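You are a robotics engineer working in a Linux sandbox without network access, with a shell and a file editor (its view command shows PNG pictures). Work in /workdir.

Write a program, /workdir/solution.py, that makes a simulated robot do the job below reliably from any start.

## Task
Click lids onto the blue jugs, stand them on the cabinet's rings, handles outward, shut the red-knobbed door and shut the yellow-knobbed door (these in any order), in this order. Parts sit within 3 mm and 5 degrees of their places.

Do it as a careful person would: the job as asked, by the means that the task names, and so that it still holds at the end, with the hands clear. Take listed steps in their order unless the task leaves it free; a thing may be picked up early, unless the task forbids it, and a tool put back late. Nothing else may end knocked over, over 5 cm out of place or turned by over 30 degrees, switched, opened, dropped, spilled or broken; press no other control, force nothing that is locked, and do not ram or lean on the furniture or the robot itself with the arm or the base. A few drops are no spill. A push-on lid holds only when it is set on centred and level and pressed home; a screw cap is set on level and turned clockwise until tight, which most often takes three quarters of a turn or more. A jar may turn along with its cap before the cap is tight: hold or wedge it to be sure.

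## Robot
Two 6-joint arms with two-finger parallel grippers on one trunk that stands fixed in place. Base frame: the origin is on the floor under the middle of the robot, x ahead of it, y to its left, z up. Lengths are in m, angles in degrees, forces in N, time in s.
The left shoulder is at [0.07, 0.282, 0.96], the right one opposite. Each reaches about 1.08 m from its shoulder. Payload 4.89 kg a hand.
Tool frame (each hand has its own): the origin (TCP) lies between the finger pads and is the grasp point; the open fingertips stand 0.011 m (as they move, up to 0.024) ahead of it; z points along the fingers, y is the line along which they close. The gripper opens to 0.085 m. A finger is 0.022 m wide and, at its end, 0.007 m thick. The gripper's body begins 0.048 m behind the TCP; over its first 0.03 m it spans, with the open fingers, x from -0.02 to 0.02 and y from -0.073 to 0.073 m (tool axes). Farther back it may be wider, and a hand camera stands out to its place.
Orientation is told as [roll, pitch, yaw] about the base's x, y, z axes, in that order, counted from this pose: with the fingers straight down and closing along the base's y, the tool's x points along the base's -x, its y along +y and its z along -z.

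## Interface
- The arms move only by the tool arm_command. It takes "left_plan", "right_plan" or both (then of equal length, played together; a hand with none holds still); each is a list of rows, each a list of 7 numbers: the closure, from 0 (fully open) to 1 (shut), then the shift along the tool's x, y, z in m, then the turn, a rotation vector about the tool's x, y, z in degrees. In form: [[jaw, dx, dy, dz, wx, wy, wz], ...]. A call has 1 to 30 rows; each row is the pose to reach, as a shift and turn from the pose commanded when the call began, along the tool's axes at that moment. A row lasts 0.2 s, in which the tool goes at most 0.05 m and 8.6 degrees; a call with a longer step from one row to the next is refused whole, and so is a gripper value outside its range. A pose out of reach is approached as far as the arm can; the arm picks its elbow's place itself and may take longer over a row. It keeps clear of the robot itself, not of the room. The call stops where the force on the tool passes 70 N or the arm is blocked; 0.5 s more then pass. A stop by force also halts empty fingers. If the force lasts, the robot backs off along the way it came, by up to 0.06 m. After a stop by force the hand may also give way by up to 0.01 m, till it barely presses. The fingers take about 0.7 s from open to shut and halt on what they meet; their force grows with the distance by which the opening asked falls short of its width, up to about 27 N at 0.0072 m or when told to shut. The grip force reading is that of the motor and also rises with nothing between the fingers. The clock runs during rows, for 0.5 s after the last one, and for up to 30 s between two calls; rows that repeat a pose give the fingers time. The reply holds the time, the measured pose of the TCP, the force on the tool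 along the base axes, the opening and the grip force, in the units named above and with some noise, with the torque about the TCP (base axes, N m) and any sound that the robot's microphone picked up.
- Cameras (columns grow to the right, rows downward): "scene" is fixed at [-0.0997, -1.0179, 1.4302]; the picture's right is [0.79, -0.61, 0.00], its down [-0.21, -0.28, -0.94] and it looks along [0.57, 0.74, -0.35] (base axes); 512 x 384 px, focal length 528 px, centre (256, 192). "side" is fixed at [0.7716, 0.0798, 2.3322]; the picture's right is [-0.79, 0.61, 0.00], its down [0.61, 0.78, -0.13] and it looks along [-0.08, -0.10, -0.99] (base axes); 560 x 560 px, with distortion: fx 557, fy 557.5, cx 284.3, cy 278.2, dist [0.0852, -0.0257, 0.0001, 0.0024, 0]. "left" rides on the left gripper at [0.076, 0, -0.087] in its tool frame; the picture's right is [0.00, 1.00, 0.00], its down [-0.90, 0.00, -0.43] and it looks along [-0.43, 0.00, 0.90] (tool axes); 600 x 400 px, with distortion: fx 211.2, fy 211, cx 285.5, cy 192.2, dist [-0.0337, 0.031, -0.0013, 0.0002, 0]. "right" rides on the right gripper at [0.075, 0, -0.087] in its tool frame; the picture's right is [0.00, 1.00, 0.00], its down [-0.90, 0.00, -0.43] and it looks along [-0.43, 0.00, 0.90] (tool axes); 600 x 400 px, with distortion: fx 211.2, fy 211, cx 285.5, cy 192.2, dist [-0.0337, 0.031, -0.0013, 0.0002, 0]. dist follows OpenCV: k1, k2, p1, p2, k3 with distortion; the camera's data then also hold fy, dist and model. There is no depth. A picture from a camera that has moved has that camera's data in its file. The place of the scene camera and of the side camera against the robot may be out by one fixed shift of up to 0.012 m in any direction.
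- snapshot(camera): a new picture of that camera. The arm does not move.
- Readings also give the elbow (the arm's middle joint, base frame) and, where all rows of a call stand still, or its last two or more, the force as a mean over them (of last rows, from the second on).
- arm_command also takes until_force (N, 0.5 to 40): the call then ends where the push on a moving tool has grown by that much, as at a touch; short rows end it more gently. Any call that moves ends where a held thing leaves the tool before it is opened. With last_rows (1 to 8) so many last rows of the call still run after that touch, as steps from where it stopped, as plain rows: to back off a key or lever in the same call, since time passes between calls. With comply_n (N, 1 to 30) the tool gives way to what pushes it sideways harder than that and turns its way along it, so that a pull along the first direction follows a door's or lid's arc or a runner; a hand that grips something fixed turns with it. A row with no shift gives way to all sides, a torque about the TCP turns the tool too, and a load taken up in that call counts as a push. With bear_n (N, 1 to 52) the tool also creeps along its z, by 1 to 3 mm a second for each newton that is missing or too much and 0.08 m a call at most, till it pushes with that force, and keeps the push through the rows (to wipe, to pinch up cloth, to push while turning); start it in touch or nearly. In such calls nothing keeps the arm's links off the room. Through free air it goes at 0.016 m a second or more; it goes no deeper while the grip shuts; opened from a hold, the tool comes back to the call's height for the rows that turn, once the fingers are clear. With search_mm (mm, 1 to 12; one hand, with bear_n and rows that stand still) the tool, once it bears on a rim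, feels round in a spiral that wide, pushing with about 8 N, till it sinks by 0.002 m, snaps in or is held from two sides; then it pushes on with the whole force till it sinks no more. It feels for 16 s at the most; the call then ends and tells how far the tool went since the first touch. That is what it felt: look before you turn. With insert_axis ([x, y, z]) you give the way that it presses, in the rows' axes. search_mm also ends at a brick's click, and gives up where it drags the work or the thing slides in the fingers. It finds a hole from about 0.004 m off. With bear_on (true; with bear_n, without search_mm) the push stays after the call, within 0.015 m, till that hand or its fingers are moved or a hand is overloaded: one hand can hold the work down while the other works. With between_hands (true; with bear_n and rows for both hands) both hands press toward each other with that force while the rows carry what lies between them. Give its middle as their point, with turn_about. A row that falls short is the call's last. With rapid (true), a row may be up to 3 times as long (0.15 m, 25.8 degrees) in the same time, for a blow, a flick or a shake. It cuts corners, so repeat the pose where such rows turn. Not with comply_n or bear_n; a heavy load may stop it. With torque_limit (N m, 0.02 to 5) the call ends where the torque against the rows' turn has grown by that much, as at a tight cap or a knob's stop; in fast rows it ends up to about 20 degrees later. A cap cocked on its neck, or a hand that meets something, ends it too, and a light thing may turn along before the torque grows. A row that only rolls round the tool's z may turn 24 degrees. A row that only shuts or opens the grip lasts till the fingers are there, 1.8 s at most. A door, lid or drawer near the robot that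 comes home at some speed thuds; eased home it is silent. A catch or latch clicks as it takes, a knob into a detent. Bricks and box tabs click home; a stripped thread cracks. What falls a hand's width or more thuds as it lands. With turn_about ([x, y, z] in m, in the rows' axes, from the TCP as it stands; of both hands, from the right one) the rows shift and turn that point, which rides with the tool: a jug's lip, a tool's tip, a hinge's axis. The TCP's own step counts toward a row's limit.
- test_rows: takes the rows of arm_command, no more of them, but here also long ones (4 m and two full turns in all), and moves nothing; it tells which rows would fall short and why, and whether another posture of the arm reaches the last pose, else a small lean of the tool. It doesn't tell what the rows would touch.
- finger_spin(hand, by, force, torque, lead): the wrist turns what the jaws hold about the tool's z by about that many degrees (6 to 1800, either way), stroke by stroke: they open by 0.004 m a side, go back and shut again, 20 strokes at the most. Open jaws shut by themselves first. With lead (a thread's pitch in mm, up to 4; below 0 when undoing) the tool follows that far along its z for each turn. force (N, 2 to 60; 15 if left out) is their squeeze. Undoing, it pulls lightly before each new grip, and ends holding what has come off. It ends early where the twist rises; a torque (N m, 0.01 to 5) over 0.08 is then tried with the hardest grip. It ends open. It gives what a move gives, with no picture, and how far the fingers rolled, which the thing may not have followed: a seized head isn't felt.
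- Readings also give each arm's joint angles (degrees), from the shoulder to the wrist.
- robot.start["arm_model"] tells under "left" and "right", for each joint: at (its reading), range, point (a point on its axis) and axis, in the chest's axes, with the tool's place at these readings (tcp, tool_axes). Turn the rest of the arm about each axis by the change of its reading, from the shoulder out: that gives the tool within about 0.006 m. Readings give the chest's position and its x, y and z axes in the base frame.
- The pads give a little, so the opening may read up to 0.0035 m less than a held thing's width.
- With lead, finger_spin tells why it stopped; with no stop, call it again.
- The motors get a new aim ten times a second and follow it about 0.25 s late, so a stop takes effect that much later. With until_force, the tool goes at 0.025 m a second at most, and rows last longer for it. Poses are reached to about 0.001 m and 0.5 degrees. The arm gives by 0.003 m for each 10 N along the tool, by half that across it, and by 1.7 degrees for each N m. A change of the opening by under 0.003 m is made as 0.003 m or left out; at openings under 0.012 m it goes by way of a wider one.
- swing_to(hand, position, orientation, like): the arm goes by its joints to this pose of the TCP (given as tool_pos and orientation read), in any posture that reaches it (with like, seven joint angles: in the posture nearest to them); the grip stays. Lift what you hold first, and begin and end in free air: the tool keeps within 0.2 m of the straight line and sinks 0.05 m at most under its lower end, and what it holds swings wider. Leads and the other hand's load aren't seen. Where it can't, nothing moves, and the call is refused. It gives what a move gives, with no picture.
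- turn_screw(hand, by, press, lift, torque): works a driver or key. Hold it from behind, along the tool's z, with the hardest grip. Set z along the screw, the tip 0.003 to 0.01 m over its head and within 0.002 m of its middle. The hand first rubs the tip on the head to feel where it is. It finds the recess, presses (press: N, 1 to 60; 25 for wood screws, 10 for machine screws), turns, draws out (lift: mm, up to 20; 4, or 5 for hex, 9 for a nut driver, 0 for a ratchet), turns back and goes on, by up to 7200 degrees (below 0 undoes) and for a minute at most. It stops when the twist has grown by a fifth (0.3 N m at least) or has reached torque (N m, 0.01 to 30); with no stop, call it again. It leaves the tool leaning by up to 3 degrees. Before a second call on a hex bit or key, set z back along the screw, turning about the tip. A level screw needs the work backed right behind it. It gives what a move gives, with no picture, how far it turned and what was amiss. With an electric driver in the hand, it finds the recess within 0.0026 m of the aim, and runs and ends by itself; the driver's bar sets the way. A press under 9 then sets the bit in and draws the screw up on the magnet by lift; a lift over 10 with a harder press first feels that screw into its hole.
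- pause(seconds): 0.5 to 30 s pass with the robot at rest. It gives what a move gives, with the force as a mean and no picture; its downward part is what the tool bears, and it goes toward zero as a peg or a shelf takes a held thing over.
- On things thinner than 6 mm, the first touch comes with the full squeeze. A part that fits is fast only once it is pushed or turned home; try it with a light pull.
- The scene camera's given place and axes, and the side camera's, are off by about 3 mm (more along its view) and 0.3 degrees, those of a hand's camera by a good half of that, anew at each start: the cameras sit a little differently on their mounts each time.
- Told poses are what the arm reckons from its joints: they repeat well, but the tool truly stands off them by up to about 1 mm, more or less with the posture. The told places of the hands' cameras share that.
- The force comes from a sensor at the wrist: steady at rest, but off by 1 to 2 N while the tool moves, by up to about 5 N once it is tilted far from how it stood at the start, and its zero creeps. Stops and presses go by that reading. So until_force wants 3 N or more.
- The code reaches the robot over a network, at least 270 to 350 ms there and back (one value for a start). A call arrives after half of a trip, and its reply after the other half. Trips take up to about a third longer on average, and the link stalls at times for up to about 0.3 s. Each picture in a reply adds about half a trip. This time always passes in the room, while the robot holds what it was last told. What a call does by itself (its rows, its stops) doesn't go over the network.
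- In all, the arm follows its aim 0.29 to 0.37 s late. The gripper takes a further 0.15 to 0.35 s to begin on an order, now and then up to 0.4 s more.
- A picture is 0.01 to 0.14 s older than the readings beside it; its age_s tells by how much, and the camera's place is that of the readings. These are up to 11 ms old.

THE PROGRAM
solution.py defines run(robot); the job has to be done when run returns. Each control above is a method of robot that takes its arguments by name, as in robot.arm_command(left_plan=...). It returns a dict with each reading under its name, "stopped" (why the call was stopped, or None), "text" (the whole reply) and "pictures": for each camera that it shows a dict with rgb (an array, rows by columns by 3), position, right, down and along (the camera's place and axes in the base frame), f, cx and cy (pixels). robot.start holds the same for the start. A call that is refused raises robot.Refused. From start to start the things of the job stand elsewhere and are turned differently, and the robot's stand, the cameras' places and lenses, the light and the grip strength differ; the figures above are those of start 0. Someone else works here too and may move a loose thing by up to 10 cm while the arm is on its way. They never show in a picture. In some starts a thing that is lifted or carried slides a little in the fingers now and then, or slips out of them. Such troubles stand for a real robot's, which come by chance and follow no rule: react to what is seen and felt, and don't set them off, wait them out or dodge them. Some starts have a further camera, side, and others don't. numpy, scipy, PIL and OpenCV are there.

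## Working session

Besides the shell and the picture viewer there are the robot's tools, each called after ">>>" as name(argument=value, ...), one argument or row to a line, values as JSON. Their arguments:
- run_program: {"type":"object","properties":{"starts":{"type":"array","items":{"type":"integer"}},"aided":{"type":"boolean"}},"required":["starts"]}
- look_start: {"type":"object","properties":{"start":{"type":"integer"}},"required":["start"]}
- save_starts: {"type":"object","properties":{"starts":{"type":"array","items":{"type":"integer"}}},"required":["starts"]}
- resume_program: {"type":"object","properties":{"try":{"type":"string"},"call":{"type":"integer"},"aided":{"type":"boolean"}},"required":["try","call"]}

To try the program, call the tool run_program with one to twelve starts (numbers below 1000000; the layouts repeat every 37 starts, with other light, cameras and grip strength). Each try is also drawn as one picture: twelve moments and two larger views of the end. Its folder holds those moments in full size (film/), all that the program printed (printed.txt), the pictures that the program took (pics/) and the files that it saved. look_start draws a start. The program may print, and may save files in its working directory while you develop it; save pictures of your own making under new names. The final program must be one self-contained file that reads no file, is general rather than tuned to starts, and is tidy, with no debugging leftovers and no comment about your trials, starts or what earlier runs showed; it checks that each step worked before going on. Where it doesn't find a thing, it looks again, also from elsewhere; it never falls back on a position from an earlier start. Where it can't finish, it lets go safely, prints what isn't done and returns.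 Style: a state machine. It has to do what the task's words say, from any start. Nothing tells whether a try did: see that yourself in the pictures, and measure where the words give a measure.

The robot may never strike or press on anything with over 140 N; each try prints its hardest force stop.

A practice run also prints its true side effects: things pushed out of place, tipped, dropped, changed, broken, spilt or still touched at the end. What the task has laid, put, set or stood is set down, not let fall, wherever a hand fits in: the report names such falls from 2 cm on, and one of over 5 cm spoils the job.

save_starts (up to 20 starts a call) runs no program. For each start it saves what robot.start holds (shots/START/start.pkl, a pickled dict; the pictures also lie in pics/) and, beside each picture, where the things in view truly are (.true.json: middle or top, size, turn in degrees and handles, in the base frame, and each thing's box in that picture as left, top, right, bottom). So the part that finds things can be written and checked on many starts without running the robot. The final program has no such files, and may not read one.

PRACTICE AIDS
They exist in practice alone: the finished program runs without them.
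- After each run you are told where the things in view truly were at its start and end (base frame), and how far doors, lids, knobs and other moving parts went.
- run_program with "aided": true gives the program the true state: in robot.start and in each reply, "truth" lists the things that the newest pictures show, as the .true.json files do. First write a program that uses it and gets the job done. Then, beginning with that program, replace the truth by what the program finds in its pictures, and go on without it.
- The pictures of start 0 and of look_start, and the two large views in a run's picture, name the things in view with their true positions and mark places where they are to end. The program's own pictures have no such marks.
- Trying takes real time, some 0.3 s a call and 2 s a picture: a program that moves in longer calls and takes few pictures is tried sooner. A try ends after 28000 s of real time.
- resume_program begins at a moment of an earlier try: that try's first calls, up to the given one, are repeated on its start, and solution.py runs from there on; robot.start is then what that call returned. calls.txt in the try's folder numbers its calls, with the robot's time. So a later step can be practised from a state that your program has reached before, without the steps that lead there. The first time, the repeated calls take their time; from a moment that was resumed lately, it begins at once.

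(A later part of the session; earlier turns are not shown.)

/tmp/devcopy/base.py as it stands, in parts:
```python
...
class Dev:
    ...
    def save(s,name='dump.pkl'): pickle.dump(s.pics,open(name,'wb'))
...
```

```bash
cd /workdir; grep -n "no way out" -B30 -A12 solution.py | head -150; grep -n "^class \|^def \|^    def " solution.py | head -250
```

```text
1974-
1975-    def __init__(self, robot):
1976-        readings = dict(robot.start)
1977-        chest = shift(*readings['chest position'])
1978-        chest[:3, :3] = np.transpose(readings['chest axes'])
1979-        self.hands = [Hand(robot, side, readings, chest) for side in ('left', 'right')]
1980-        self.scene = Scene()
1981-        self.planner = Planner(self.scene, self.hands, trunk_solids(chest, [hand.kinematics for hand in self.hands]))
1982-        self.move = None
1983-        self.calibrated = False
1984-        self.shut = set()
1985-        self.tries = Counter()
1986-
1987-    def run(self):
1988-        state = self.find_cabinet
1989-        while state is not None:
1990-            try:
1991-                state = state()
1992-            except Trouble as trouble:
1993-                print(f'{state.__name__}: {trouble}')
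1994-                self.tries['trouble'] += 1
1995-                state = self.recover if self.tries['trouble'] < self.MOST_TROUBLES else self.finish
1996-
1997-    # ----- steps that several states share
1998-
1999-    def reach(self, hand, goal):
2000-        """Parks the other hand and takes this one to the goal; False if there is no way to it."""
2001-        for other in self.hands:
2002-            if other is not hand and not other.parked:
2003-                if not other.follow(self.planner.route(other, other.park)):
2004:                    raise Trouble(f'the {other.side} arm has no way out')
2005-        return hand.follow(self.planner.route(hand, goal))
2006-
2007-    def travel(self, hand, goal):
2008-        if not self.reach(hand, goal):
2009-            raise Trouble(f'there is no way for the {hand.side} arm')
2010-
2011-    def look(self, hand):
2012-        """A new view, in which the things that are not being handled have to be where they were."""
2013-        view = hand.look()
2014-        handled = () if self.move is None else (self.move.thing, self.move.onto)
2015-        arms = [solid for other in self.hands if other is not hand for solid in other.kinematics.solids(other.pose)]
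2016-        loose = self.scene.lids + [jug for jug in self.scene.jugs if not jug.placed]
70:def shift(x=0.0, y=0.0, z=0.0):
76:def turn(axis, degrees):
82:def nudge(values):
93:def hand_pose(point, heading=0.0, lean=0.0, roll=0.0):
98:def apply(pose, points):
103:def unit(vectors):
107:def wrap(degrees):
111:def heading_of(vector):
115:def tilt_of(pose):
119:def gap(a, b):
126:def along(a, b, parts):
136:def between(a, b, step, step_angle):
143:def circle(radius, height, count=48):
148:def beads(a, b, radius, count):
153:def moved(pose, spheres):
157:def jug_radius(height):
161:def standing(x, y, z, heading):
165:def tipped(tilt):
172:def lying(x, y, z, heading, way):
180:class Solid:
187:    def distance(self, points):
196:def box(frame, x, y, z, support=False):
201:def drum(frame, radius, low, high):
205:def rod(a, b, radius):
212:class Lid:
221:    def middle(self):
224:    def turn_tab(self, degrees):
227:    def solids(self):
232:    def spheres(self):
237:class Jug:
248:    def upright(self):
252:    def lidded(self):
256:    def middle(self):
259:    def turn_tab(self, degrees):
262:    def seat(self):
266:    def solids(self):
274:    def spheres(self):
284:def collide(one, other):
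292:class Scene:
300:    def local(self, points):
303:    def door_frame(self, colour, angle=None):
310:    def door_solids(self, colour, angle=None):
316:    def free_swing(self, colour, goal=DOOR_OPEN):
326:    def ring(self, index):
330:    def nearest_ring(self, jug):
333:    def free_rings(self, jug):
338:    def inside(self, points):
342:    def top_under(self, points, radius=0.0):
348:    def edge_toll(self, points):
353:    def rests(self, thing):
358:    def off_things(self, points):
363:    def steady(self, jug):
368:    def walls(self):
374:    def has_room_for(self, thing):
382:    def screens(self, without=()):
390:    def furniture(self):
404:    def solids(self, without=()):
419:def clearance_of(points, radii, solids):
439:def tip_reach(opening):
444:def finger_spheres(opening):
462:class Kinematics:
465:    def __init__(self, model, chest):
484:    def solve(self, poses):
517:    def spheres(corners):
523:    def solids(self, pose):
529:def trunk_solids(chest, arms):
534:class Space:
539:    def __init__(self, kinematics, solids, trunk, opening, load=None):
544:    def clearance(self, poses, touching=False):
567:    def line_room(self, a, b, touching=False):
575:    def blocked(self, a, b):
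581:    def length(self, a, b, toll):
590:    def route(self, start, goal, toll=None):
629:    def corners(self, start, goal, count=260):
656:class Grasp:
664:def over_tab(heading, lean):
671:def tab_grasps(seat=np.eye(4)):
676:def edge_grasps(azimuth):
691:def handle_grasps():
699:def clear_of_jug(grasps):
710:def rim_grasps():
722:def flat_grasps():
734:def body_grasps():
743:def grasps_of(thing):
751:class Transfer:
762:class Planner:
775:    def __init__(self, scene, hands, trunk):
778:    def space(self, hand, opening, load=None, without=(), parked=True):
784:    def way_out(self, pose):
793:    def prices(self, hand, thing, grasps, poses, without=()):
814:    def spots(self, thing, upright=True):
846:    def transfers(self, thing, poses, rest, choice=None):
861:    def onward_costs(self, jug, poses, goals, rest, grasps):
873:    def overhang(self, move):
886:    def best(self, moves, sequel=None):
908:    def lid_transfers(self, jug, place):
922:    def lid_move(self, jugs):
935:    def standing_moves(self, jug):
944:    def shelving_moves(self, jug):
962:    def detours(self, jug, poses, costs, rest):
974:    def tipping_transfers(self, lid):
991:    def hemmed_in(self, lid):
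995:    def moves_aside(self, thing):
1002:    def moves_away(self, thing, pose):
1007:    def move_past_door(self, thing):
1020:    def freeing_moves(self, thing, others):
1029:    def clearing_move(self):
1038:    def next_move(self):
1054:    def refuges(self, hand, grasp):
1072:    def present_space(self, hand):
1078:    def route(self, hand, goal):
1089:    def way_back(self, hand):
1100:    def viewpoints(self, hand, points, distance, tilt, heading=None, near=None, without=()):
1116:    def past_load(self, view, points):
1129:    def door_sweeps(self, colour, goal):
1156:class Trouble(Exception):
1160:class Shortfall(Trouble):
1164:class Hand:
1169:    def __init__(self, robot, side, readings, chest):
1183:    def pose(self):
1190:    def parked(self):
1194:    def width(self):
1198:    def force(self):
1201:    def holding(self, pose):
1205:    def look(self):
1208:    def send(self, poses, **options):
1227:    def go(self, goal, speed=0.2, tolerance=0.002):
1245:    def follow(self, way):
1251:    def feel(self, goal, force, step=0.005):
1259:    def grip(self, opening):
1264:    def press_down(self, sound, limit):
1281:class View:
1284:    def __init__(self, picture, hand):
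1300:    def camera(self):
1303:    def project(self, points):
1306:    def pixels(self, points):
1314:    def past_gripper(self, size, opening):
1324:    def sample(image, pixels):
1327:    def sees(self, points, screens=()):
1331:    def edges(self, pixels, normals, lines, reach):
1347:def colour_cast(colours):
1353:def camera_pose(picture):
1359:def gripper_parts(opening):
1370:def hidden(eye, points, screens):
1384:class Shape:
1391:    def outline(self, view, pose):
1423:def outward(corners, tangents):
1430:class Fit:
1437:    def count(self):
1446:def fit(views, shape, pose_of, spread, screens=(), reaches=WIDE):
1477:def slid(pose, values):
1485:def ring_filter(radius, step, width):
1493:def find_cabinet(views):
1521:def calibrate(views, scene, hands):
1523:    def pose_of(values, view):
1541:def lathe(*profile):
1545:def mouth(radius, height):
1552:def jug_parts():
1575:def shape_of(thing):
1581:def fit_resting(views, thing, screens, reaches=WIDE, spread=0.008):
1596:def fit_again(views, thing, screens):
1602:def fit_tumbled(views, thing, screens, reaches=WIDE, shape=None):
1610:def fit_held(view, thing, screens):
1616:    def attempt(reaches, slide, swing, sunk=0.0, swung=0.0):
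1631:def handle_turn(views, jug, scene, screens):
1647:def blue_spots(views, scene, window, height, templates, count):
1659:    def offset(point):
1676:def guesses(views, scene):
1702:def shows_lid(views, pose, screens):
1710:def find_tab(views, pose, screens):
1732:def door_angle(views, scene, colour):
1748:def nearest_views(views, thing, screens):
1753:def merit_of(found):
1757:def fit_jug(views, pose, scene, fitter):
1770:def lid_of(found, views, screens, upright):
1776:def resting_things(views, scene):
1788:def out_of_true(thing, scene):
1792:def tumbled_jugs(views, scene):
1805:def deep_blue_spots(views, scene):
1819:def doubt_of(lid, scene, remembered):
1831:def overturned_fits(views, point, scene):
1841:def tumbled_lids(views, scene, remembered):
1862:def unmoved_things(views, scene, remembered):
1875:def likeliest(merits, kind, least, scene):
1885:def inherit(things, remembered):
1887:    def unlikeness(old):
1900:def take_stock(views, scene, jugs, lids):
1923:def cabinet_as_seen(views, scene):
1930:def foot_offset(view, ring):
1961:class Job:
1975:    def __init__(self, robot):
1987:    def run(self):
1999:    def reach(self, hand, goal):
2007:    def travel(self, hand, goal):
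2011:    def look(self, hand):
2026:    def look_from(self, hand, poses):
2033:    def close_looks(self, thing):
2040:    def locate(self, thing, views):
2048:    def read_doors(self, views):
2055:    def check_hold(self):
2072:    def true_grasp(self):
2075:    def trails_foot(self):
2082:    def lower(self, pose):
2090:    def let_go(self):
2097:    def doors_in_the_way(self):
2100:    def swing_door(self, colour, angle):
2110:    def check_door(self, hand, colour):
2116:    def leave_door_at(self, colour, angle):
2125:    def ring_as_seen(self, view):
2129:    def on_ring(self, jug):
2142:    def find_cabinet(self):
2155:    def survey(self):
2189:    def choose(self):
2209:    def make_way(self):
2214:    def approach(self):
2228:    def take(self):
2263:    def carry(self):
2273:    def set_down(self):
2286:    def seat_lid(self):
2309:    def press_lid(self):
2328:    def shelve(self):
2340:    def centre(self):
2361:    def inspect(self):
2374:    def open_door(self):
2381:    def shut_door(self):
2404:    def put_away(self):
2424:    def stand_back(self):
2436:    def free_hands(self):
2453:    def back_off(self, hand):
2460:    def recover(self):
2469:    def finish(self):
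2487:def run(robot):
```

```bash
cd /workdir; sed -n 1961,2490p solution.py
```

```text
class Job:
    """Each state is a method that returns the next state; any Trouble leads to recover."""

    MOST_TROUBLES = 16
    MOST_MOVES = 36
    MOST_STUCK = 4
    MOST_REFUGES = 3
    SEEN = 0.33  # the least support of a fit that counts as seeing the thing
    GONE = 0.25
    AJAR = 6.0
    CENTRED = 0.0013
    AREAS = ((0.08, -0.11), (0.30, 0.05), (0.45, -0.05), (0.6, 0.03))
    SEAT_OFFSETS = np.r_[np.zeros((1, 3)), circle(0.0016, 0.0, 6)[[0, 3, 1, 4, 2, 5]]]

    def __init__(self, robot):
        readings = dict(robot.start)
        chest = shift(*readings['chest position'])
        chest[:3, :3] = np.transpose(readings['chest axes'])
        self.hands = [Hand(robot, side, readings, chest) for side in ('left', 'right')]
        self.scene = Scene()
        self.planner = Planner(self.scene, self.hands, trunk_solids(chest, [hand.kinematics for hand in self.hands]))
        self.move = None
        self.calibrated = False
        self.shut = set()
        self.tries = Counter()

    def run(self):
        state = self.find_cabinet
        while state is not None:
            try:
                state = state()
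            except Trouble as trouble:
                print(f'{state.__name__}: {trouble}')
                self.tries['trouble'] += 1
                state = self.recover if self.tries['trouble'] < self.MOST_TROUBLES else self.finish

    # ----- steps that several states share

    def reach(self, hand, goal):
        """Parks the other hand and takes this one to the goal; False if there is no way to it."""
        for other in self.hands:
            if other is not hand and not other.parked:
                if not other.follow(self.planner.route(other, other.park)):
                    raise Trouble(f'the {other.side} arm has no way out')
        return hand.follow(self.planner.route(hand, goal))

    def travel(self, hand, goal):
        if not self.reach(hand, goal):
            raise Trouble(f'there is no way for the {hand.side} arm')

    def look(self, hand):
        """A new view, in which the things that are not being handled have to be where they were."""
        view = hand.look()
        handled = () if self.move is None else (self.move.thing, self.move.onto)
        arms = [solid for other in self.hands if other is not hand for solid in other.kinematics.solids(other.pose)]
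        loose = self.scene.lids + [jug for jug in self.scene.jugs if not jug.placed]
        for thing in loose if self.scene.surveyed else ():
            near = np.linalg.norm(thing.middle - view.camera[:3, 3]) < 0.5
            if thing not in handled and near and view.sees(thing.middle + circle(0.02, 0.0, 4)).all():
                found = fit_resting([view], thing, self.scene.screens((thing,)) + arms, NEAR)
                if found.count > 50 and found.support < self.GONE:
                    thing.missed = True
                    raise Trouble(f'a {thing.name} nearby has left its place')
        return view

    def look_from(self, hand, poses):
        """The view from the first of the poses that the hand gets to, in a list; empty if it gets to none."""
        with contextlib.suppress(Shortfall):
            if not any(self.reach(hand, pose) for pose in poses[:4]):
                return []
        return [self.look(hand)]

    def close_looks(self, thing):
        """Views of a thing from near by and from two sides, by the hand that is nearer to it."""
        hand = min(self.hands, key=lambda hand: np.linalg.norm(hand.kinematics.base - thing.middle))
        away = heading_of(thing.middle - hand.kinematics.base)
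        return [view for side in (50.0, -50.0) for view in self.look_from(hand, self.planner.viewpoints(
            hand, thing.middle + circle(0.045, 0.0, 8), 0.3, 20.0, away + side, without=(thing,)))]

    def locate(self, thing, views):
        """Measures where a resting thing is; the newest view has to show it."""
        screens = self.scene.screens((thing,))
        before, thing.pose = thing.pose, fit_again(views, thing, screens).pose
        if fit_resting(views[-1:], thing, screens, NARROW).support < self.SEEN:
            thing.pose, thing.missed = before, True
            raise Trouble(f'a {thing.name} is not where it was')

    def read_doors(self, views):
        for colour in DOOR_SIDE:
            angle = door_angle(views, self.scene, colour)
            if angle is not None and (angle > self.AJAR or colour not in self.shut):
                self.scene.doors[colour] = angle
                self.shut.discard(colour)

    def check_hold(self):
        """Measures how the load lies in the fingers; returns the view."""
        hand, thing, grasp = self.move.hand, self.move.thing, self.move.grasp
        if hand.width < grasp.width - 0.006:
            raise Trouble('the fingers are empty')
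        view = self.look(hand)
        found = fit_held(view, thing, self.scene.screens((thing,)))
        if found.support >= self.SEEN:
            thing.pose, hand.held = found.pose, inverse(hand.pose) @ found.pose
        elif grasp.kind != 'stub':  # pinched at the ends of its tab, a lid is squeezed out of its shape
            raise Trouble('the load is not seen in the fingers')
        distance, angle = gap(grasp.tool, inverse(hand.held))
        has_to_fit = self.move.onto is not None or self.scene.inside(self.move.target[:3, 3])
        if has_to_fit and max(distance / 0.009, angle / 10.0) > 1.0 + 0.5 * thing.failures[hand, grasp.kind]:
            raise Trouble(f'the {thing.name} has shifted in the fingers and needs a new grip')
        return view

    def true_grasp(self):
        return replace(self.move.grasp, tool=inverse(self.move.hand.held))

    def trails_foot(self):
        """Whether the load is a jug that has swung as it was lifted from its stand, and still hangs over that."""
        hand, jug = self.move.hand, self.move.thing
        lifted = shift(z=Planner.LIFT) @ jug.left[-1] @ self.move.grasp.tool
        return (isinstance(jug, Jug) and gap(hand.aim, lifted)[0] < 0.005
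                and tilt_of(jug.left[-1]) < 3.0 and 12.0 < tilt_of(jug.pose) < 35.0)

    def lower(self, pose):
        """Lets the load down to a pose until it is borne."""
        hand = self.move.hand
        hand.go(hand.holding(shift(z=0.012) @ pose), 0.08, tolerance=0.0006)
        hand.feel(hand.holding(shift(z=-0.007) @ pose), 3.5, 0.0012)
        if hand.load.pose[2, 3] > pose[2, 3] + 0.008:
            raise Trouble(f'the {hand.load.name} does not come down to its place')

    def let_go(self):
        """Opens the fingers and draws the hand back."""
        hand = self.move.hand
        hand.load = None
        hand.grip(self.move.grasp.opening)
        hand.go(hand.aim @ shift(z=-Planner.WAY_IN), 0.1)

    def doors_in_the_way(self):
        return [colour for colour, angle in self.scene.doors.items() if self.scene.free_swing(colour) > angle + 10.0]

    def swing_door(self, colour, angle):
        """Pushes a door round with shut fingertips; returns the hand and whether it was stopped on the way."""
        for hand, poses in self.planner.door_sweeps(colour, angle)[:10]:
            hand.grip(0.0)
            if self.reach(hand, shift(z=Planner.WAY_IN) @ poses[0]):
                if hand.feel(poses[0], 5.0) > 0.008:
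                    raise Trouble(f'the fingers met something beside the {colour}-knobbed door')
                return hand, hand.send(poses[1:], until_force=12.0)
        raise Trouble(f'the {colour}-knobbed door is out of reach')

    def check_door(self, hand, colour):
        """Takes a look at a door's knob to see how the door stands."""
        knob = apply(self.scene.door_frame(colour), KNOB) + circle(0.02, 0.0, 4)
        self.read_doors(self.look_from(hand, self.planner.viewpoints(
            hand, knob, 0.27, 28.0, heading_of(self.scene.cabinet[:3, 1]), hand.aim, (colour,))))

    def leave_door_at(self, colour, angle):
        hand, touched = self.swing_door(colour, angle)
        hand.go(shift(z=Planner.WAY_IN) @ hand.aim, 0.1)
        self.scene.doors[colour] = angle
        self.shut.discard(colour)
        self.check_door(hand, colour)
        if touched or abs(self.scene.doors[colour] - angle) > 8.0:
            raise Trouble(f'the {colour}-knobbed door did not swing as far as it should')

    def ring_as_seen(self, view):
        """The pose of the jug on the ring that it is bound for, by the rings that a view shows."""
        return cabinet_as_seen([view], self.scene) @ inverse(self.scene.cabinet) @ self.move.target

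    def on_ring(self, jug):
        """Whether a jug is to be left as it stands: squarely on a ring, or near it after many tries."""
        off = inverse(self.scene.nearest_ring(jug)) @ jug.pose
        distance, angle = np.hypot(*off[:2, 3]), abs(heading_of(off[:3, 0]))
        if distance < 0.004 and angle < 4.5:
            return True
        if jug.failures['ring'] < 3 or distance > 0.012 or angle > 15.0:
            return False
        print(f'A jug seems to stand {1000 * distance:.0f} mm and {angle:.0f} degrees off its place.')
        return True

    # ----- states

    def find_cabinet(self):
        for heading, lean in ((-15.0, 28.0), (15.0, 20.0), (-45.0, 20.0), (-15.0, 40.0)):
            views = []
            for hand in self.hands:
                hand.grip(0.0)
                pose = hand_pose((0.52, 0.24 * hand.outward, 1.2), heading * hand.outward, lean)
                views += self.look_from(hand, [pose])
            self.scene.cabinet = find_cabinet(views) if views else None
            if self.scene.cabinet is not None:
                self.read_doors(views)
                return self.survey
        return self.finish

    def survey(self):
        """Looks over the table from above, from further sides as long as a jug or a lid is missing."""
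        scene, views = self.scene, []
        jugs, lids = scene.jugs + scene.lost, scene.lids
        scene.jugs, scene.lids, scene.surveyed = [], [], False
        rings = np.concatenate([apply(scene.ring(index), circle(0.045, 0.0, 6)) for index in range(JUG_COUNT)])
        inward = heading_of(scene.cabinet[:3, 1])
        for swing, tilt, spread in ((0.0, 34.0, 1.0), (60.0, 20.0, 1.15), (-60.0, 45.0, 0.85)):
            for hand in self.hands:
                hand.grip(0.0)
                sights = [] if self.calibrated else [(rings, 0.47, 64.0, inward), (rings, 0.42, 34.0, 70.0),
                                                     (rings, 0.42, 34.0, -70.0)]
                for x, y in self.AREAS:
                    area = np.r_[circle(0.07, 0.02, 6), circle(0.07, 0.1, 6)] + (-hand.outward * spread * x, y, 0.0)
                    sights.append((apply(scene.cabinet, area), 0.43, tilt, inward + swing))
                for sight in sights:
                    views += self.look_from(hand, self.planner.viewpoints(hand, *sight))
            if not self.calibrated:
                self.calibrated = calibrate(views, scene, self.hands).support > self.SEEN
            self.read_doors(views)
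            merits = take_stock(views, scene, jugs, lids)
            doubtful = [thing for thing, merit in merits.items()
                        if thing not in jugs + lids and (merit < SURE or not thing.upright)]
            if doubtful:
                views += [view for thing in doubtful for view in self.close_looks(thing)]
                merits = take_stock(views, scene, jugs, lids)
            sure = [thing for thing, merit in merits.items() if merit > SURE]
            if len(sure) + sum(jug.clicked for jug in scene.jugs) == 2 * JUG_COUNT:
                break
        scene.surveyed, cabinet = True, cabinet_as_seen(views, scene)
        if gap(cabinet, scene.cabinet)[0] > 0.002:
            scene.cabinet = cabinet
        return self.choose

    def choose(self):
        if sum(jug.placed for jug in self.scene.jugs) == JUG_COUNT:
            return self.inspect
        self.move = None
        if self.doors_in_the_way() and self.tries['open'] < 7:
            return self.open_door
        self.tries['move'] += 1
        if self.tries['move'] > self.MOST_MOVES:
            return self.finish
        self.move = self.planner.next_move()
        if self.move is None and self.tries['clearing'] < 2 * self.tries['stuck']:
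            self.tries['clearing'] += 1
            self.move = self.planner.clearing_move()
        if self.move is None:
            self.tries['stuck'] += 1
            if self.tries['stuck'] > self.MOST_STUCK:
                return self.finish
            raise Trouble('no move is left that would help')
        return self.approach if self.move.door is None else self.make_way

    def make_way(self):
        """Swings a door away from the thing that is to be taken."""
        self.leave_door_at(*self.move.door)
        return self.approach

    def approach(self):
        """Finds the thing anew, from above and then from where the fingers start in."""
        hand, thing, grasp = self.move.hand, self.move.thing, self.move.grasp
        back = grasp.tool @ shift(z=-Planner.WAY_IN)
        hand.grip(grasp.opening)
        views = self.look_from(hand, self.planner.viewpoints(
            hand, thing.middle + circle(0.045, 0.0, 8), 0.27, 14.0, near=thing.pose @ back, without=(thing,)))
        if views:
            self.locate(thing, views)
        self.travel(hand, thing.pose @ back)
        self.locate(thing, views + [self.look(hand)])
        hand.go(thing.pose @ back, 0.1)
        return self.take

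    def take(self):
        hand, thing, grasp = self.move.hand, self.move.thing, self.move.grasp
        expected = thing.pose
        short = hand.feel(expected @ grasp.tool, 6.0)
        askew = short > 0.008
        if askew and (isinstance(thing, Jug) or grasp.kind != 'tab' or short > 0.025):
            raise Trouble('the fingers met something on their way in')
        if askew:
            expected = hand.pose @ inverse(grasp.tool)
        else:
            view = self.look(hand)
            self.locate(thing, [view])
            moved, sight = (thing.pose - expected)[:3, 3], unit(thing.middle - view.camera[:3, 3])
            if np.linalg.norm(moved - 0.5 * (moved @ sight) * sight) > 0.006:  # one view tells depth less well
                raise Trouble('the thing has moved from between the fingers')
        thing.pose = expected
        hand.grip(0.0)
        if grasp.kind == 'tab' and hand.width > (TAB_WIDTH + TAB_LENGTH) / 2:
            self.let_go()
            thing.turn_tab(90.0)
            return self.choose
        if not grasp.width - 0.006 < hand.width < (TAB_LENGTH if grasp.kind == 'stub' else grasp.width) + 0.006:
            thing.missed = True
            raise Trouble('the fingers did not close on the thing')
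        hand.load, hand.held = thing, inverse(hand.pose) @ expected
        thing.left.append(expected)
        for pose in self.planner.way_out(expected):
            hand.go(hand.holding(pose), 0.07)
        if askew:
            raise Trouble('the lid lay askew and needs a new grip')
        self.check_hold()
        if self.trails_foot():
            raise Trouble('the jug has swung in the fingers and needs a new grip')
        return self.carry

    def carry(self):
        hand, thing, target, onto = self.move.hand, self.move.thing, self.move.target, self.move.onto
        self.travel(hand, hand.holding(self.planner.way_out(target)[-1]))
        self.check_hold()
        if self.planner.prices(hand, thing, [self.true_grasp()], target, (onto,))[0, 0] == np.inf:
            raise Trouble('the load has swung too far in the fingers')
        if onto is not None:
            return self.seat_lid
        return self.shelve if self.scene.inside(target[:3, 3]) else self.set_down

    def set_down(self):
        hand, thing = self.move.hand, self.move.thing
        self.lower(self.move.target)
        self.let_go()
        thing.pose = self.move.target
        if isinstance(thing, Lid):
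            thing.upright = True
            thing.missed = self.move.grasp.kind != 'tab'
        if thing.missed:
            return self.recover
        self.locate(thing, [self.look(hand)])
        return self.choose

    def seat_lid(self):
        """Finds the jug's mouth past the lid and lets the lid down into it, a little aside where it meets the rim."""
        hand, jug, heading = self.move.hand, self.move.onto, heading_of(self.move.target[:3, 0])
        jug.failures[hand, 'seat'] += 1

        def over_seat(height, aside=(0.0, 0.0, 0.0)):
            return hand.holding(standing(*jug.pose[:3, 3] + (LID_SEAT + height) * Z, heading) @ shift(*aside))

        mouth_points = apply(jug.pose, circle(JUG_RIM_RADIUS, JUG_HEIGHT, 16))
        views = self.look_from(hand, self.planner.past_load(self.check_hold(), mouth_points))
        if views:
            self.locate(jug, views)
        self.travel(hand, over_seat(Planner.SEAT_LIFT))
        self.locate(jug, views + [self.check_hold()])
        if not self.scene.steady(jug):
            raise Trouble('the jug stands too near an edge')
        for aside in self.SEAT_OFFSETS:
            hand.go(over_seat(0.026, aside), 0.05, tolerance=0.0007)
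            if hand.feel(over_seat(-0.004, aside), 4.0, 0.0015) < 0.015:
                return self.press_lid
        hand.go(over_seat(Planner.SEAT_LIFT), 0.06)
        raise Trouble("the lid does not go into the jug's mouth")

    def press_lid(self):
        """Presses the lid home; without a snap, a lift tells whether it holds."""
        hand, lid, jug = self.move.hand, self.move.thing, self.move.onto
        snapped = hand.press_down('snap', 36.0)
        seated = hand.aim
        lidded = replace(jug, tab=wrap(heading_of(lid.pose[:3, 0]) - heading_of(jug.pose[:3, 0])))
        if not snapped:
            hand.go(shift(z=Planner.SEAT_LIFT) @ seated, 0.06)
            views, screens = [self.look(hand)], self.scene.screens((jug,))
            lifted = replace(lidded, pose=shift(z=Planner.SEAT_LIFT) @ jug.pose)
            if fit_resting(views, jug, screens).support > fit_resting(views, lifted, screens).support:
                raise Trouble('the lid has not clicked on')
            hand.feel(seated, 4.0, 0.002)
        jug.tab, jug.clicked = lidded.tab, True
        self.scene.lids.remove(lid)
        self.let_go()
        self.locate(jug, [self.look(hand)])
        return self.choose

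    def shelve(self):
        """Takes the jug into the cabinet and stands it on its ring as the camera sees that."""
        hand = self.move.hand
        raised, outside = self.planner.way_out(self.move.target)
        hand.go(hand.holding(outside), 0.08)
        if hand.feel(hand.holding(raised), 6.0) > 0.008:
            raise Trouble('the jug met something on its way into the cabinet')
        self.lower(self.ring_as_seen(self.check_hold()))
        hand.load = None
        self.tries['slide'] = 0
        return self.centre

    def centre(self):
        """Frees the jug to see how its foot stands in the ring, and slides it until it is in the middle."""
        hand, jug = self.move.hand, self.move.thing
        hand.grip(self.move.grasp.opening)
        view = self.look(hand)
        ring = self.ring_as_seen(view)
        offset = foot_offset(view, ring)
        if offset is not None and np.hypot(*offset) > self.CENTRED and self.tries['slide'] < 5:
            self.tries['slide'] += 1
            hand.grip(0.0)
            hand.feel(shift(*-ring[:3, :2] @ offset) @ hand.aim, 8.0, 0.001)
            return self.centre
        self.let_go()
        jug.pose = ring
        self.locate(jug, [self.look(hand)])
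        if offset is not None and gap(jug.pose, ring)[0] < 0.007:
            jug.pose[:3, 3] = apply(self.move.target, (*offset, 0.0))
        jug.failures['ring'] += 1
        jug.placed = self.on_ring(jug)
        return self.choose if gap(ring, self.move.target)[0] < 0.005 else self.survey

    def inspect(self):
        """Makes sure from above, before the doors are shut, that every jug stands on its ring."""
        scene, views = self.scene, []
        self.move = None
        tops = np.concatenate([apply(jug.pose, [(r, 0.0, JUG_HEIGHT) for r in (-0.04, 0.08)]) for jug in scene.jugs])
        for hand in self.hands:
            hand.grip(0.0)
            views += self.look_from(hand, self.planner.viewpoints(hand, tops, 0.28, 0.0, without=scene.jugs))
        for jug in scene.jugs if views else ():
            self.locate(jug, views)
            jug.placed = self.on_ring(jug)
        return self.shut_door if all(jug.placed for jug in scene.jugs) else self.choose

    def open_door(self):
        """Pushes the doors that have swung into the way back open."""
        self.tries['open'] += 1
        for colour in self.doors_in_the_way():
            self.leave_door_at(colour, self.scene.free_swing(colour))
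        return self.choose

    def shut_door(self):
        """Eases the next door shut with the fingertips, until they feel it home."""
        scene = self.scene
        colour = next((colour for colour in DOOR_SIDE if colour not in self.shut), None)
        if colour is None:
            return self.finish
        hand, touched = self.swing_door(colour, 0.0)
        outward = scene.door_frame(colour, 0.0)[:3, 1]
        if not touched:
            hand.feel(shift(*-0.014 * outward) @ hand.aim, 5.0, 0.0015)
        fingers = finger_spheres(0.0)
        ajar = clearance_of(apply(hand.pose[None], fingers[:, :3]), fingers[:, 3], scene.door_solids(colour, 0.0))[0]
        hand.go(shift(*0.02 * outward) @ hand.aim, 0.06)
        hand.go(shift(z=Planner.WAY_IN) @ hand.aim, 0.1)
        if ajar > 0.004:
            raise Trouble(f'the {colour}-knobbed door did not go home')
        scene.doors[colour] = 0.0
        self.shut.add(colour)
        self.check_door(hand, colour)
        if colour not in self.shut:
            raise Trouble(f'the {colour}-knobbed door has come open again')
        return self.shut_door

    def put_away(self):
        """Sets the load down at the nearest free place, or straight below where there is no way to one."""
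        hand = self.move.hand
        self.back_off(hand)
        refuges = self.planner.refuges(hand, self.true_grasp())
        refuge = next(itertools.islice(refuges, self.tries['refuge'], self.MOST_REFUGES), None)
        self.tries['refuge'] += 1
        if refuge is None:
            if hand.feel(shift(z=-0.45) @ hand.aim, 4.0) < 0.005:
                raise Trouble('there is nothing to set the load on')
        else:
            *inner, outer = self.planner.way_out(refuge)
            self.travel(hand, hand.holding(outer))
            for pose in inner:
                hand.feel(hand.holding(pose), 6.0)
            self.lower(refuge)
            hand.load.pose = refuge
        hand.load.missed = refuge is None
        self.let_go()

    def stand_back(self):
        """Rolls a swung jug upright on the edge of its foot, and slides it back to where it stood."""
        hand, jug = self.move.hand, self.move.thing
        stood = jug.left[-1]
        tool = stood @ self.move.grasp.tool
        tool[:3, 3] = hand.holding(stood)[:3, 3]
        dragged = (jug.pose - stood)[:2, 3]
        hand.feel(shift(*dragged) @ tool, 15.0, 0.003)
        hand.feel(tool, 8.0, 0.003)
        jug.pose = shift(*(hand.pose - tool)[:2, 3]) @ stood
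        self.let_go()

    def free_hands(self):
        """Sets down what a hand still holds and takes both hands out of the work."""
        if self.move is not None:
            hand = self.move.hand
            if hand.load is not None and hand.width <= self.move.grasp.width - 0.006:
                hand.load.missed, hand.load = True, None
            elif hand.load is not None and self.trails_foot():
                self.stand_back()
            elif hand.load is not None:
                self.put_away()
            hand.grip(self.move.grasp.opening)
        self.tries['refuge'] = 0
        for hand in self.hands:
            if not hand.parked:
                self.back_off(hand)
        self.travel(self.hands[0], self.hands[0].park)

    def back_off(self, hand):
        for _ in range(4):
            pose = self.planner.way_back(hand)
            if pose is None:
                break
            hand.feel(pose, 10.0)

    def recover(self):
        if self.scene.cabinet is None:
            return self.find_cabinet
        if self.move is not None:
            self.move.thing.failures[self.move.hand, self.move.grasp.kind] += 1
        self.free_hands()
        self.move = None
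        return self.survey

    def finish(self):
        """Leaves the hands empty and clear, and tells what is not done."""
        try:
            if self.scene.cabinet is not None:
                self.free_hands()
        except Trouble as trouble:
            print(f'the hands are not clear: {trouble}')
        jugs = self.scene.jugs
        for count, what in ((len(jugs), 'not found'),
                            (sum(jug.clicked for jug in jugs + self.scene.lost), 'without a lid'),
                            (sum(jug.placed for jug in jugs), 'not on a ring')):
            if count < JUG_COUNT:
                print(f'Not done: {JUG_COUNT - count} of {JUG_COUNT} jugs {what}.')
        for colour in DOOR_SIDE:
            if colour not in self.shut:
                print(f'Not done: the {colour}-knobbed door is not shut.')


def run(robot):
    Job(robot).run()
```

```bash
cd /workdir; sed -n 534,655p solution.py; sed -n 1054,1100p solution.py; sed -n 1156,1280p solution.py; cat dev/upic.py; ls dev
```

```text
class Space:
    """Where one arm, with its fingers' opening and its load, can go among solids."""

    MARGIN = 0.022

    def __init__(self, kinematics, solids, trunk, opening, load=None):
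        self.kinematics, self.solids, self.trunk = kinematics, solids, trunk
        self.fingers = finger_spheres(opening)
        self.load = np.zeros((0, 4)) if load is None else load

    def clearance(self, poses, touching=False):
        """The room left at each pose, -1 where it is out of reach. With touching, the load and
        the fingers may come down to what supports things."""
        _, allowed, corners = self.kinematics.solve(poses)
        room = np.full(len(poses), -1.0)
        poses, corners = poses[allowed], corners[allowed]
        arm, arm_radii = self.kinematics.spheres(corners)
        solids = self.solids + self.trunk
        upright = [solid for solid in solids if not solid.support]
        hand = apply(poses, HAND_SPHERES[:, :3])
        load = apply(poses, self.load[:, :3])
        parts = [clearance_of(arm[:, 1:6], arm_radii[1:6], self.solids),
                 clearance_of(arm[:, 6:], arm_radii[6:], solids),
                 clearance_of(hand, HAND_SPHERES[:, 3], solids),
                 clearance_of(apply(poses, self.fingers[:, :3]), self.fingers[:, 3],
                              upright if touching else solids),
                 clearance_of(load, self.load[:, 3], upright if touching else solids)]
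        ends = np.concatenate([hand, load[:, :4]], 1)
        radii = np.r_[HAND_SPHERES[:, 3], self.load[:4, 3]]
        own = np.linalg.norm(ends[:, :, None] - arm[:, None, :13], axis=3) - radii[:, None] - arm_radii[:13]
        room[allowed] = np.min(parts + [own.min(axis=(1, 2), initial=1.0)], axis=0)
        return room

    def line_room(self, a, b, touching=False):
        """The poses on the straight way from a to b and the room at each; -1 where a joint would jump."""
        poses = np.concatenate([a[None], between(a, b, 0.012, 3.0)])
        angles, allowed, _ = self.kinematics.solve(poses)
        if not allowed[1:].all() or np.abs(np.diff(angles, axis=0)).max() > 15.0:
            return poses, np.full(len(poses), -1.0)
        return poses, self.clearance(poses, touching)

    def blocked(self, a, b):
        """Whether the hand or the load plainly runs into a solid between poses a and b; one of them is many."""
        probes = np.r_[HAND_SPHERES[[1, 4]], self.load[:1]]
        points = np.linspace(*np.broadcast_arrays(apply(a, probes[:, :3]), apply(b, probes[:, :3])), 12, axis=1)
        return clearance_of(points[:, 1:-1].reshape(len(points), -1, 3), np.tile(probes[:, 3], 10), self.solids) < -0.01

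    def length(self, a, b, toll):
        """How long the straight ways from a to b count, with the toll for where the load passes."""
        distance, angle = gap(a, b)
        if toll is None:
            return np.hypot(distance, 0.002 * angle)
        here, there = (pose[..., :3, :] @ np.r_[self.load[:, :3].mean(axis=0), 1.0] for pose in (a, b))
        tolls = [toll(here + part * (there - here)) for part in np.arange(0.1, 1.0, 0.2)]
        return np.hypot(distance, 0.002 * angle) + distance * np.mean(tolls, axis=0)

    def route(self, start, goal, toll=None):
        """Way points to the goal, with two corners at most and room to spare; None if there are none."""
        ends = np.array([start, goal])
        end_room = self.clearance(ends)
        if end_room[1] < 0.0:
            return None

        def free(a, b):
            poses, room = self.line_room(a, b)
            distance, angle = gap(poses[:, None], ends[None])
            needed = (end_room - 0.002 + 0.1 * (distance + 0.001 * angle)).min(axis=1)
            return bool(np.all(room[1:] >= np.clip(needed[1:], -0.01, self.MARGIN)))

        if free(start, goal):
            return [goal]
        nodes = self.corners(start, goal)
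        if not len(nodes):
            return None
        first, last = (np.where(self.blocked(end, nodes), np.inf, self.length(end, nodes, toll)) for end in ends)
        cost = first[:, None] + self.length(nodes[:, None], nodes[None], toll) + last[None] + 0.05
        cost[np.diag_indices(len(nodes))] -= 0.05
        cost[gap(nodes[:, None], nodes[None])[1] > 170.0] = np.inf
        leaves, arrives = {}, {}
        for _ in range(1500):
            i, j = np.unravel_index(np.argmin(cost), cost.shape)
            if cost[i, j] == np.inf:
                break
            if i not in leaves:
                leaves[i] = free(start, nodes[i])
                cost[i, self.blocked(nodes[i], nodes) if leaves[i] else slice(None)] = np.inf
            elif j not in arrives:
                arrives[j] = free(nodes[j], goal)
                cost[:, j] += 0.0 if arrives[j] else np.inf
            elif i == j or free(nodes[i], nodes[j]):
                return [nodes[i], goal] if i == j else [nodes[i], nodes[j], goal]
            else:
                cost[i, j] = np.inf
        return None

    def corners(self, start, goal, count=260):
        """Free poses to route through; they keep the load as level as it is at one of the ends."""
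        rng = np.random.default_rng(0)
        nodes = []
        for end in (start, goal):
            inward = unit((self.kinematics.base - end[:3, 3]) * [1, 1, 0])
            for up, back in itertools.product((0.0, 0.05, 0.1, 0.16, 0.23, 0.27, 0.3), (-0.05, 0.0, 0.08, 0.16)):
                nodes += [shift(*(up * Z + back * inward)) @ end, shift(z=up) @ end @ shift(z=-back - 0.05)]
        low = np.minimum(start[:3, 3], goal[:3, 3]) - [0.25, 0.25, 0.0]
        high = np.maximum(start[:3, 3], goal[:3, 3]) + [0.12, 0.2, 0.3]
        for _ in range(4 * count):
            end = (start, goal)[rng.integers(2)]
            if not len(self.load) and rng.random() < 0.3:
                end = FINGERS_DOWN
            node = turn(Z, rng.choice([0.0, rng.normal(0.0, 40.0), rng.uniform(-180.0, 180.0)])) @ end
            node[:3, 3] = rng.uniform(low, high)
            nodes.append(node)
        nodes = np.array(nodes)
        return nodes[self.clearance(nodes) > self.MARGIN][:count]




# ---------------------------------------------------------------------------- grasps and transfers


@dataclass(eq=False)
    def refuges(self, hand, grasp):
        """The free poses that a hand can leave its load in, the nearest first."""
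        thing = hand.load
        choices = [self.spots(thing)]
        if self.scene.rests(replace(thing, pose=thing.left[-1])):
            choices.append((thing.left[-1][None], [0.0]))
        if isinstance(thing, Jug):
            poses, costs = self.spots(thing, upright=False)
            choices.append((poses, costs + 3.0))
        poses, costs = (np.concatenate(column) for column in zip(*choices))
        distance, angle = gap(poses, thing.pose)
        costs = costs + self.prices(hand, thing, [grasp], poses)[:, 0] + 4.0 * distance + angle / 200
        for strayed in (other for other in self.scene.jugs + self.scene.lids if other.missed and other is not thing):
            costs += 1.5 * (gap(poses, strayed.pose)[0] < 0.2)
        for index in np.argsort(costs)[:12]:
            if costs[index] < np.inf and self.route(hand, hand.holding(self.way_out(poses[index])[-1])):
                yield poses[index]

    def present_space(self, hand):
        """The free space of a hand as it is now, with its load."""
        if hand.load is None:
            return self.space(hand, hand.width, parked=False)
        return self.space(hand, hand.width, moved(hand.held, hand.load.spheres()), (hand.load,), parked=False)

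    def route(self, hand, goal):
        """Way points from where a hand is to the goal, over the table with a load; None if there are none."""
        space = self.present_space(hand)
        if hand.load is not None:
            return space.route(hand.aim, goal, self.scene.edge_toll) or space.route(hand.aim, goal)
        way = space.route(hand.aim, goal)
        if way is None:
            legs = space.route(hand.park, goal), space.route(hand.aim, hand.park)
            way = legs[1] + legs[0] if all(legs) else None
        return way

    def way_back(self, hand):
        """The end of the short straight move that best frees a hand; None where it is free."""
        space, pose = self.present_space(hand), hand.aim
        if space.clearance(pose[None])[0] > 0.015:
            return None
        ways = [-pose[:3, 2], Z, unit(Z - pose[:3, 2]), -self.scene.cabinet[:3, 1],
                unit(hand.kinematics.base - pose[:3, 3])]
        ends = [shift(*0.05 * way) @ pose for way in ways]
        rooms = [space.line_room(pose, end)[1] for end in ends]
        return ends[np.argmax([3.0 * room.min() + room.mean() for room in rooms])]

    def viewpoints(self, hand, points, distance, tilt, heading=None, near=None, without=()):
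class Trouble(Exception):
    """A step did not work out."""


class Shortfall(Trouble):
    """An arm came only part of the way to a pose."""


class Hand:
    """One arm with its gripper and camera: sends poses as rows and keeps the newest readings."""

    ROWS = 30

    def __init__(self, robot, side, readings, chest):
        self.robot, self.side, self.readings = robot, side, readings
        self.kinematics = Kinematics(robot.start['arm_model'][side], chest)
        self.outward = np.sign(self.kinematics.base[1])
        self.park = hand_pose(self.kinematics.base + [0.36, 0.14 * self.outward, 0.24], 15.0 * self.outward)
        self.eye = apply(inverse(self.pose), robot.start['pictures'][side]['position'])
        self.mount = np.eye(4)  # how the camera stands off its told pose
        self.aim = self.pose
        self.opening = FULL_OPENING
        self.heard = ''
        self.load = None
        self.held = None  # the load's pose in the tool's frame

    @property
    def pose(self):
        pose = shift(*self.readings[self.side + '_tool_pos'])
        angles = self.readings[self.side + '_orientation']
        pose[:3, :3] = Rotation.from_euler('xyz', angles, degrees=True).as_matrix()
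        return pose @ FINGERS_DOWN

    @property
    def parked(self):
        return gap(self.pose, self.park)[0] < 0.01

    @property
    def width(self):
        return self.readings[self.side + '_gripper_width']

    @property
    def force(self):
        return np.array(self.readings[self.side + '_ft_force'])

    def holding(self, pose):
        """The tool's pose that brings the load to a pose."""
        return pose @ inverse(self.held)

    def look(self):
        return View(self.robot.snapshot(camera=self.side)['pictures'][self.side], self)

    def send(self, poses, **options):
        """Plays the poses as the rows of one call; returns why it stopped early, if it did."""
        steps = inverse(self.aim) @ np.array(poses)
        turns = Rotation.from_matrix(steps[:, :3, :3]).as_rotvec(degrees=True)
        closure = np.full(len(steps), np.clip(1.0 - self.opening / FULL_OPENING, 0.0, 1.0))
        plan = {self.side + '_plan': np.c_[closure, steps[:, :3, 3], turns].tolist()}
        try:
            reply = self.robot.arm_command(**plan, **options)
        except self.robot.Refused as refusal:
            raise Trouble(f'the {self.side} arm refused a move: {refusal}') from refusal
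        self.readings.update(reply)
        self.heard = ' '.join(line for line in reply['text'].splitlines() if line.startswith('heard'))
        self.aim = self.pose if reply['stopped'] or 'out of reach' in reply['text'] else poses[-1]
        if self.load is not None:
            self.load.pose = self.pose @ self.held
            if 'left the tool' in (reply['stopped'] or ''):
                raise Trouble(f'the {self.load.name} has slipped out of the fingers')
        return reply['stopped']

    def go(self, goal, speed=0.2, tolerance=0.002):
        """Moves straight through free air, easing in and out."""
        for _ in range(3):
            distance, angle = gap(self.aim, goal)
            rows = max(7.5 * distance / speed, angle / 5.3 * max(1.0, 0.12 / speed), 2.0)
            calls = int(np.ceil(rows / (self.ROWS - 1)))
            parts = np.linspace(0.0, 1.0, int(np.ceil(rows / calls)) + 1)[1:]
            for end in along(self.aim, goal, np.arange(1, calls + 1) / calls):
                stopped = self.send([*along(self.aim, end, parts ** 2 * (3.0 - 2.0 * parts)), end])
                if stopped:
                    raise Trouble(f'the {self.side} arm was stopped: {stopped}')
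            distance, angle = gap(self.pose, goal)
            if distance < tolerance and angle < 1.0:
                return
            self.aim = self.pose
        if distance > 0.005 or angle > 3.0:
            raise Shortfall(f'the {self.side} arm fell short of a pose')

    def follow(self, way):
        """Goes through the way points; False if there are none."""
        for pose in way or ():
            self.go(pose, 0.22 if self.load is None else 0.15)
        return bool(way)

    def feel(self, goal, force, step=0.005):
        """Moves straight and slowly until it meets that much force; returns the way that is left."""
        line = between(self.aim, goal, step, 1.0)
        for first in range(0, len(line), self.ROWS):
            if self.send(line[first:first + self.ROWS], until_force=force):
                break
        return gap(self.pose, goal)[0]

    def grip(self, opening):
        if opening != self.opening:
            self.opening = opening
            self.send([self.aim])

    def press_down(self, sound, limit):
        """Pushes down in small steps up to a force; True if the sound was heard."""
        start = self.aim
        self.send([start] * 2)
        slack = self.force[2]
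        for depth in np.arange(0.003, 0.03, 0.003):
            stopped = self.send([shift(z=-depth) @ start] * 3)
            if stopped or sound in self.heard or self.force[2] - slack > limit:
                break
        heard = sound in self.heard
        self.go(shift(z=min(self.pose[2, 3] - start[2, 3], 0.0)) @ start, 0.06)
        return heard


# ------------------------------------------------------------------------------------------ seeing


from ulib import *
D={d['k']:d for d in upics(sys.argv[1])}; ims=[]
for k in map(int,sys.argv[2].split(',')):
    im=bright(cv2.imread(D[k]['file'])[...,::-1].copy()).copy(); cv2.putText(im,'%d %.0fs #%d'%(k,D[k]['t'],D[k]['n']),(5,18),0,0.6,(255,255,0),1); ims.append(im)
    print(k,np.round(D[k]['pic']['position'],3)*1000,np.array(D[k]['pic']['along'])*100)
montage(ims,3 if len(ims)>4 else 2)
aided1.py
base.py
c0.txt
c1.txt
cam.py
chk.py
collect.py
common.py
cover.py
cover2.py
dev.sh
devh.sh
devlog.py
devr.sh
dlib.py
e1.py
e10.py
e2.py
e3.py
e4.py
e5.py
e6.py
e7.py
e8.py
e9.py
ed.py
endchk.py
ev28.py
exp1.py
exp10.py
exp11.py
exp12.py
exp2.py
exp3.py
exp4.py
exp5.py
exp6.py
exp7.py
exp8.py
exp9.py
hook.py
hook2.py
lib.py
m_scene.png
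m_side.png
mk.sh
o1.txt
o2.txt
offplan.py
p1_geometry.py
p2_world.py
p3_plans.py
p4_hands.py
p5_vision.py
p6_things.py
p7_job.py
pics.py
prof
q.py
q10.py
q11.py
q12.py
q13.py
q14.py
q15.py
q16.py
q17.py
q18.py
q19.py
q2.py
q20.py
q21.py
q22.py
q23.py
q24.py
q25.py
q26.py
q27.py
q28.py
q29.py
q3.py
q30.py
q31.py
q32.py
q33.py
q34.py
q35.py
q36.py
q37.py
q38.py
q39.py
q4.py
q40.py
q41.py
q42.py
q43.py
q44.py
q45.py
q46.py
q47.py
q48.py
q49.py
q5.py
q50.py
q51.py
q52.py
q53.py
q54.py
q55.py
q56.py
q57.py
q58.py
q6.py
q60.py
q61.py
q62.py
q7.py
q8.py
q9.py
r338.py
r345.py
r345b.py
r345c.py
r345d.py
r355.py
r362.py
rlib.py
rplan.py
s0.txt
s1.txt
shim.py
shim345.py
shim355.py
show.py
stock.py
summ.py
synth.py
t.png
t1.png
truth.py
tstock.py
tstock2.py
ulib.py
upic.py
view.py
vlib.py
way.pkl
way.txt
zoom.py
```

```bash
cd /workdir; python3 - <<'E'
from PIL import Image
fs=['04_348s','05_580s','06_879s','07_1177s']
ims=[Image.open(f'runs/047_start379/film/{f}.png').convert('RGB') for f in fs]
w,h=ims[0].size
o=Image.new('RGB',(2*w,2*h))
for i,m in enumerate(ims): o.paste(m,((i%2)*w,(i//2)*h))
o.save('dev/t379.png'); print(o.size)
E
awk '$2>=340 && $2<=545' runs/047_start379/calls.txt | tr '\n' ';'
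```

```text
(1280, 800)
153 340.5 s arm_command;154 343.8 s arm_command;155 344.1 s snapshot;156 346.1 s arm_command;157 348.1 s arm_command;158 348.4 s snapshot;159 355.1 s arm_command;160 359.4 s arm_command;161 363.0 s arm_command;162 363.3 s snapshot;163 365.1 s arm_command;164 366.7 s arm_command;165 370.1 s arm_command;166 371.7 s arm_command;167 373.8 s arm_command;168 374.1 s snapshot;169 376.3 s arm_command;170 378.0 s arm_command;171 383.4 s arm_command;172 389.1 s arm_command;173 390.7 s arm_command;174 391.0 s snapshot;175 394.9 s arm_command;176 396.5 s arm_command;177 396.8 s snapshot;178 398.6 s arm_command;179 401.9 s arm_command;180 402.3 s snapshot;181 404.3 s arm_command;182 406.2 s arm_command;183 406.5 s snapshot;184 410.4 s arm_command;185 410.7 s snapshot;186 412.6 s arm_command;187 419.5 s arm_command;188 421.1 s arm_command;189 421.4 s snapshot;190 423.3 s arm_command;191 424.8 s arm_command;192 426.4 s arm_command;193 429.6 s arm_command;194 431.3 s arm_command;195 431.6 s snapshot;196 434.2 s arm_command;197 436.4 s arm_command;198 437.9 s arm_command;199 438.2 s snapshot;200 440.8 s arm_command;201 442.2 s arm_command;202 443.7 s arm_command;203 444.0 s snapshot;204 446.6 s arm_command;205 446.9 s snapshot;206 448.9 s arm_command;207 454.4 s arm_command;208 457.3 s arm_command;209 462.9 s arm_command;210 464.4 s arm_command;211 466.0 s arm_command;212 471.8 s arm_command;213 473.3 s arm_command;214 473.6 s snapshot;215 477.1 s arm_command;216 477.4 s snapshot;217 480.2 s arm_command;218 480.5 s snapshot;219 483.5 s arm_command;220 485.1 s arm_command;221 485.4 s snapshot;222 487.4 s arm_command;223 489.9 s arm_command;224 494.3 s arm_command;225 494.6 s snapshot;226 498.0 s arm_command;227 498.3 s snapshot;228 501.3 s arm_command;229 502.8 s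 arm_command;230 503.2 s snapshot;231 505.8 s arm_command;232 506.1 s snapshot;233 539.2 s arm_command;234 539.5 s snapshot;235 544.9 s arm_command;
```

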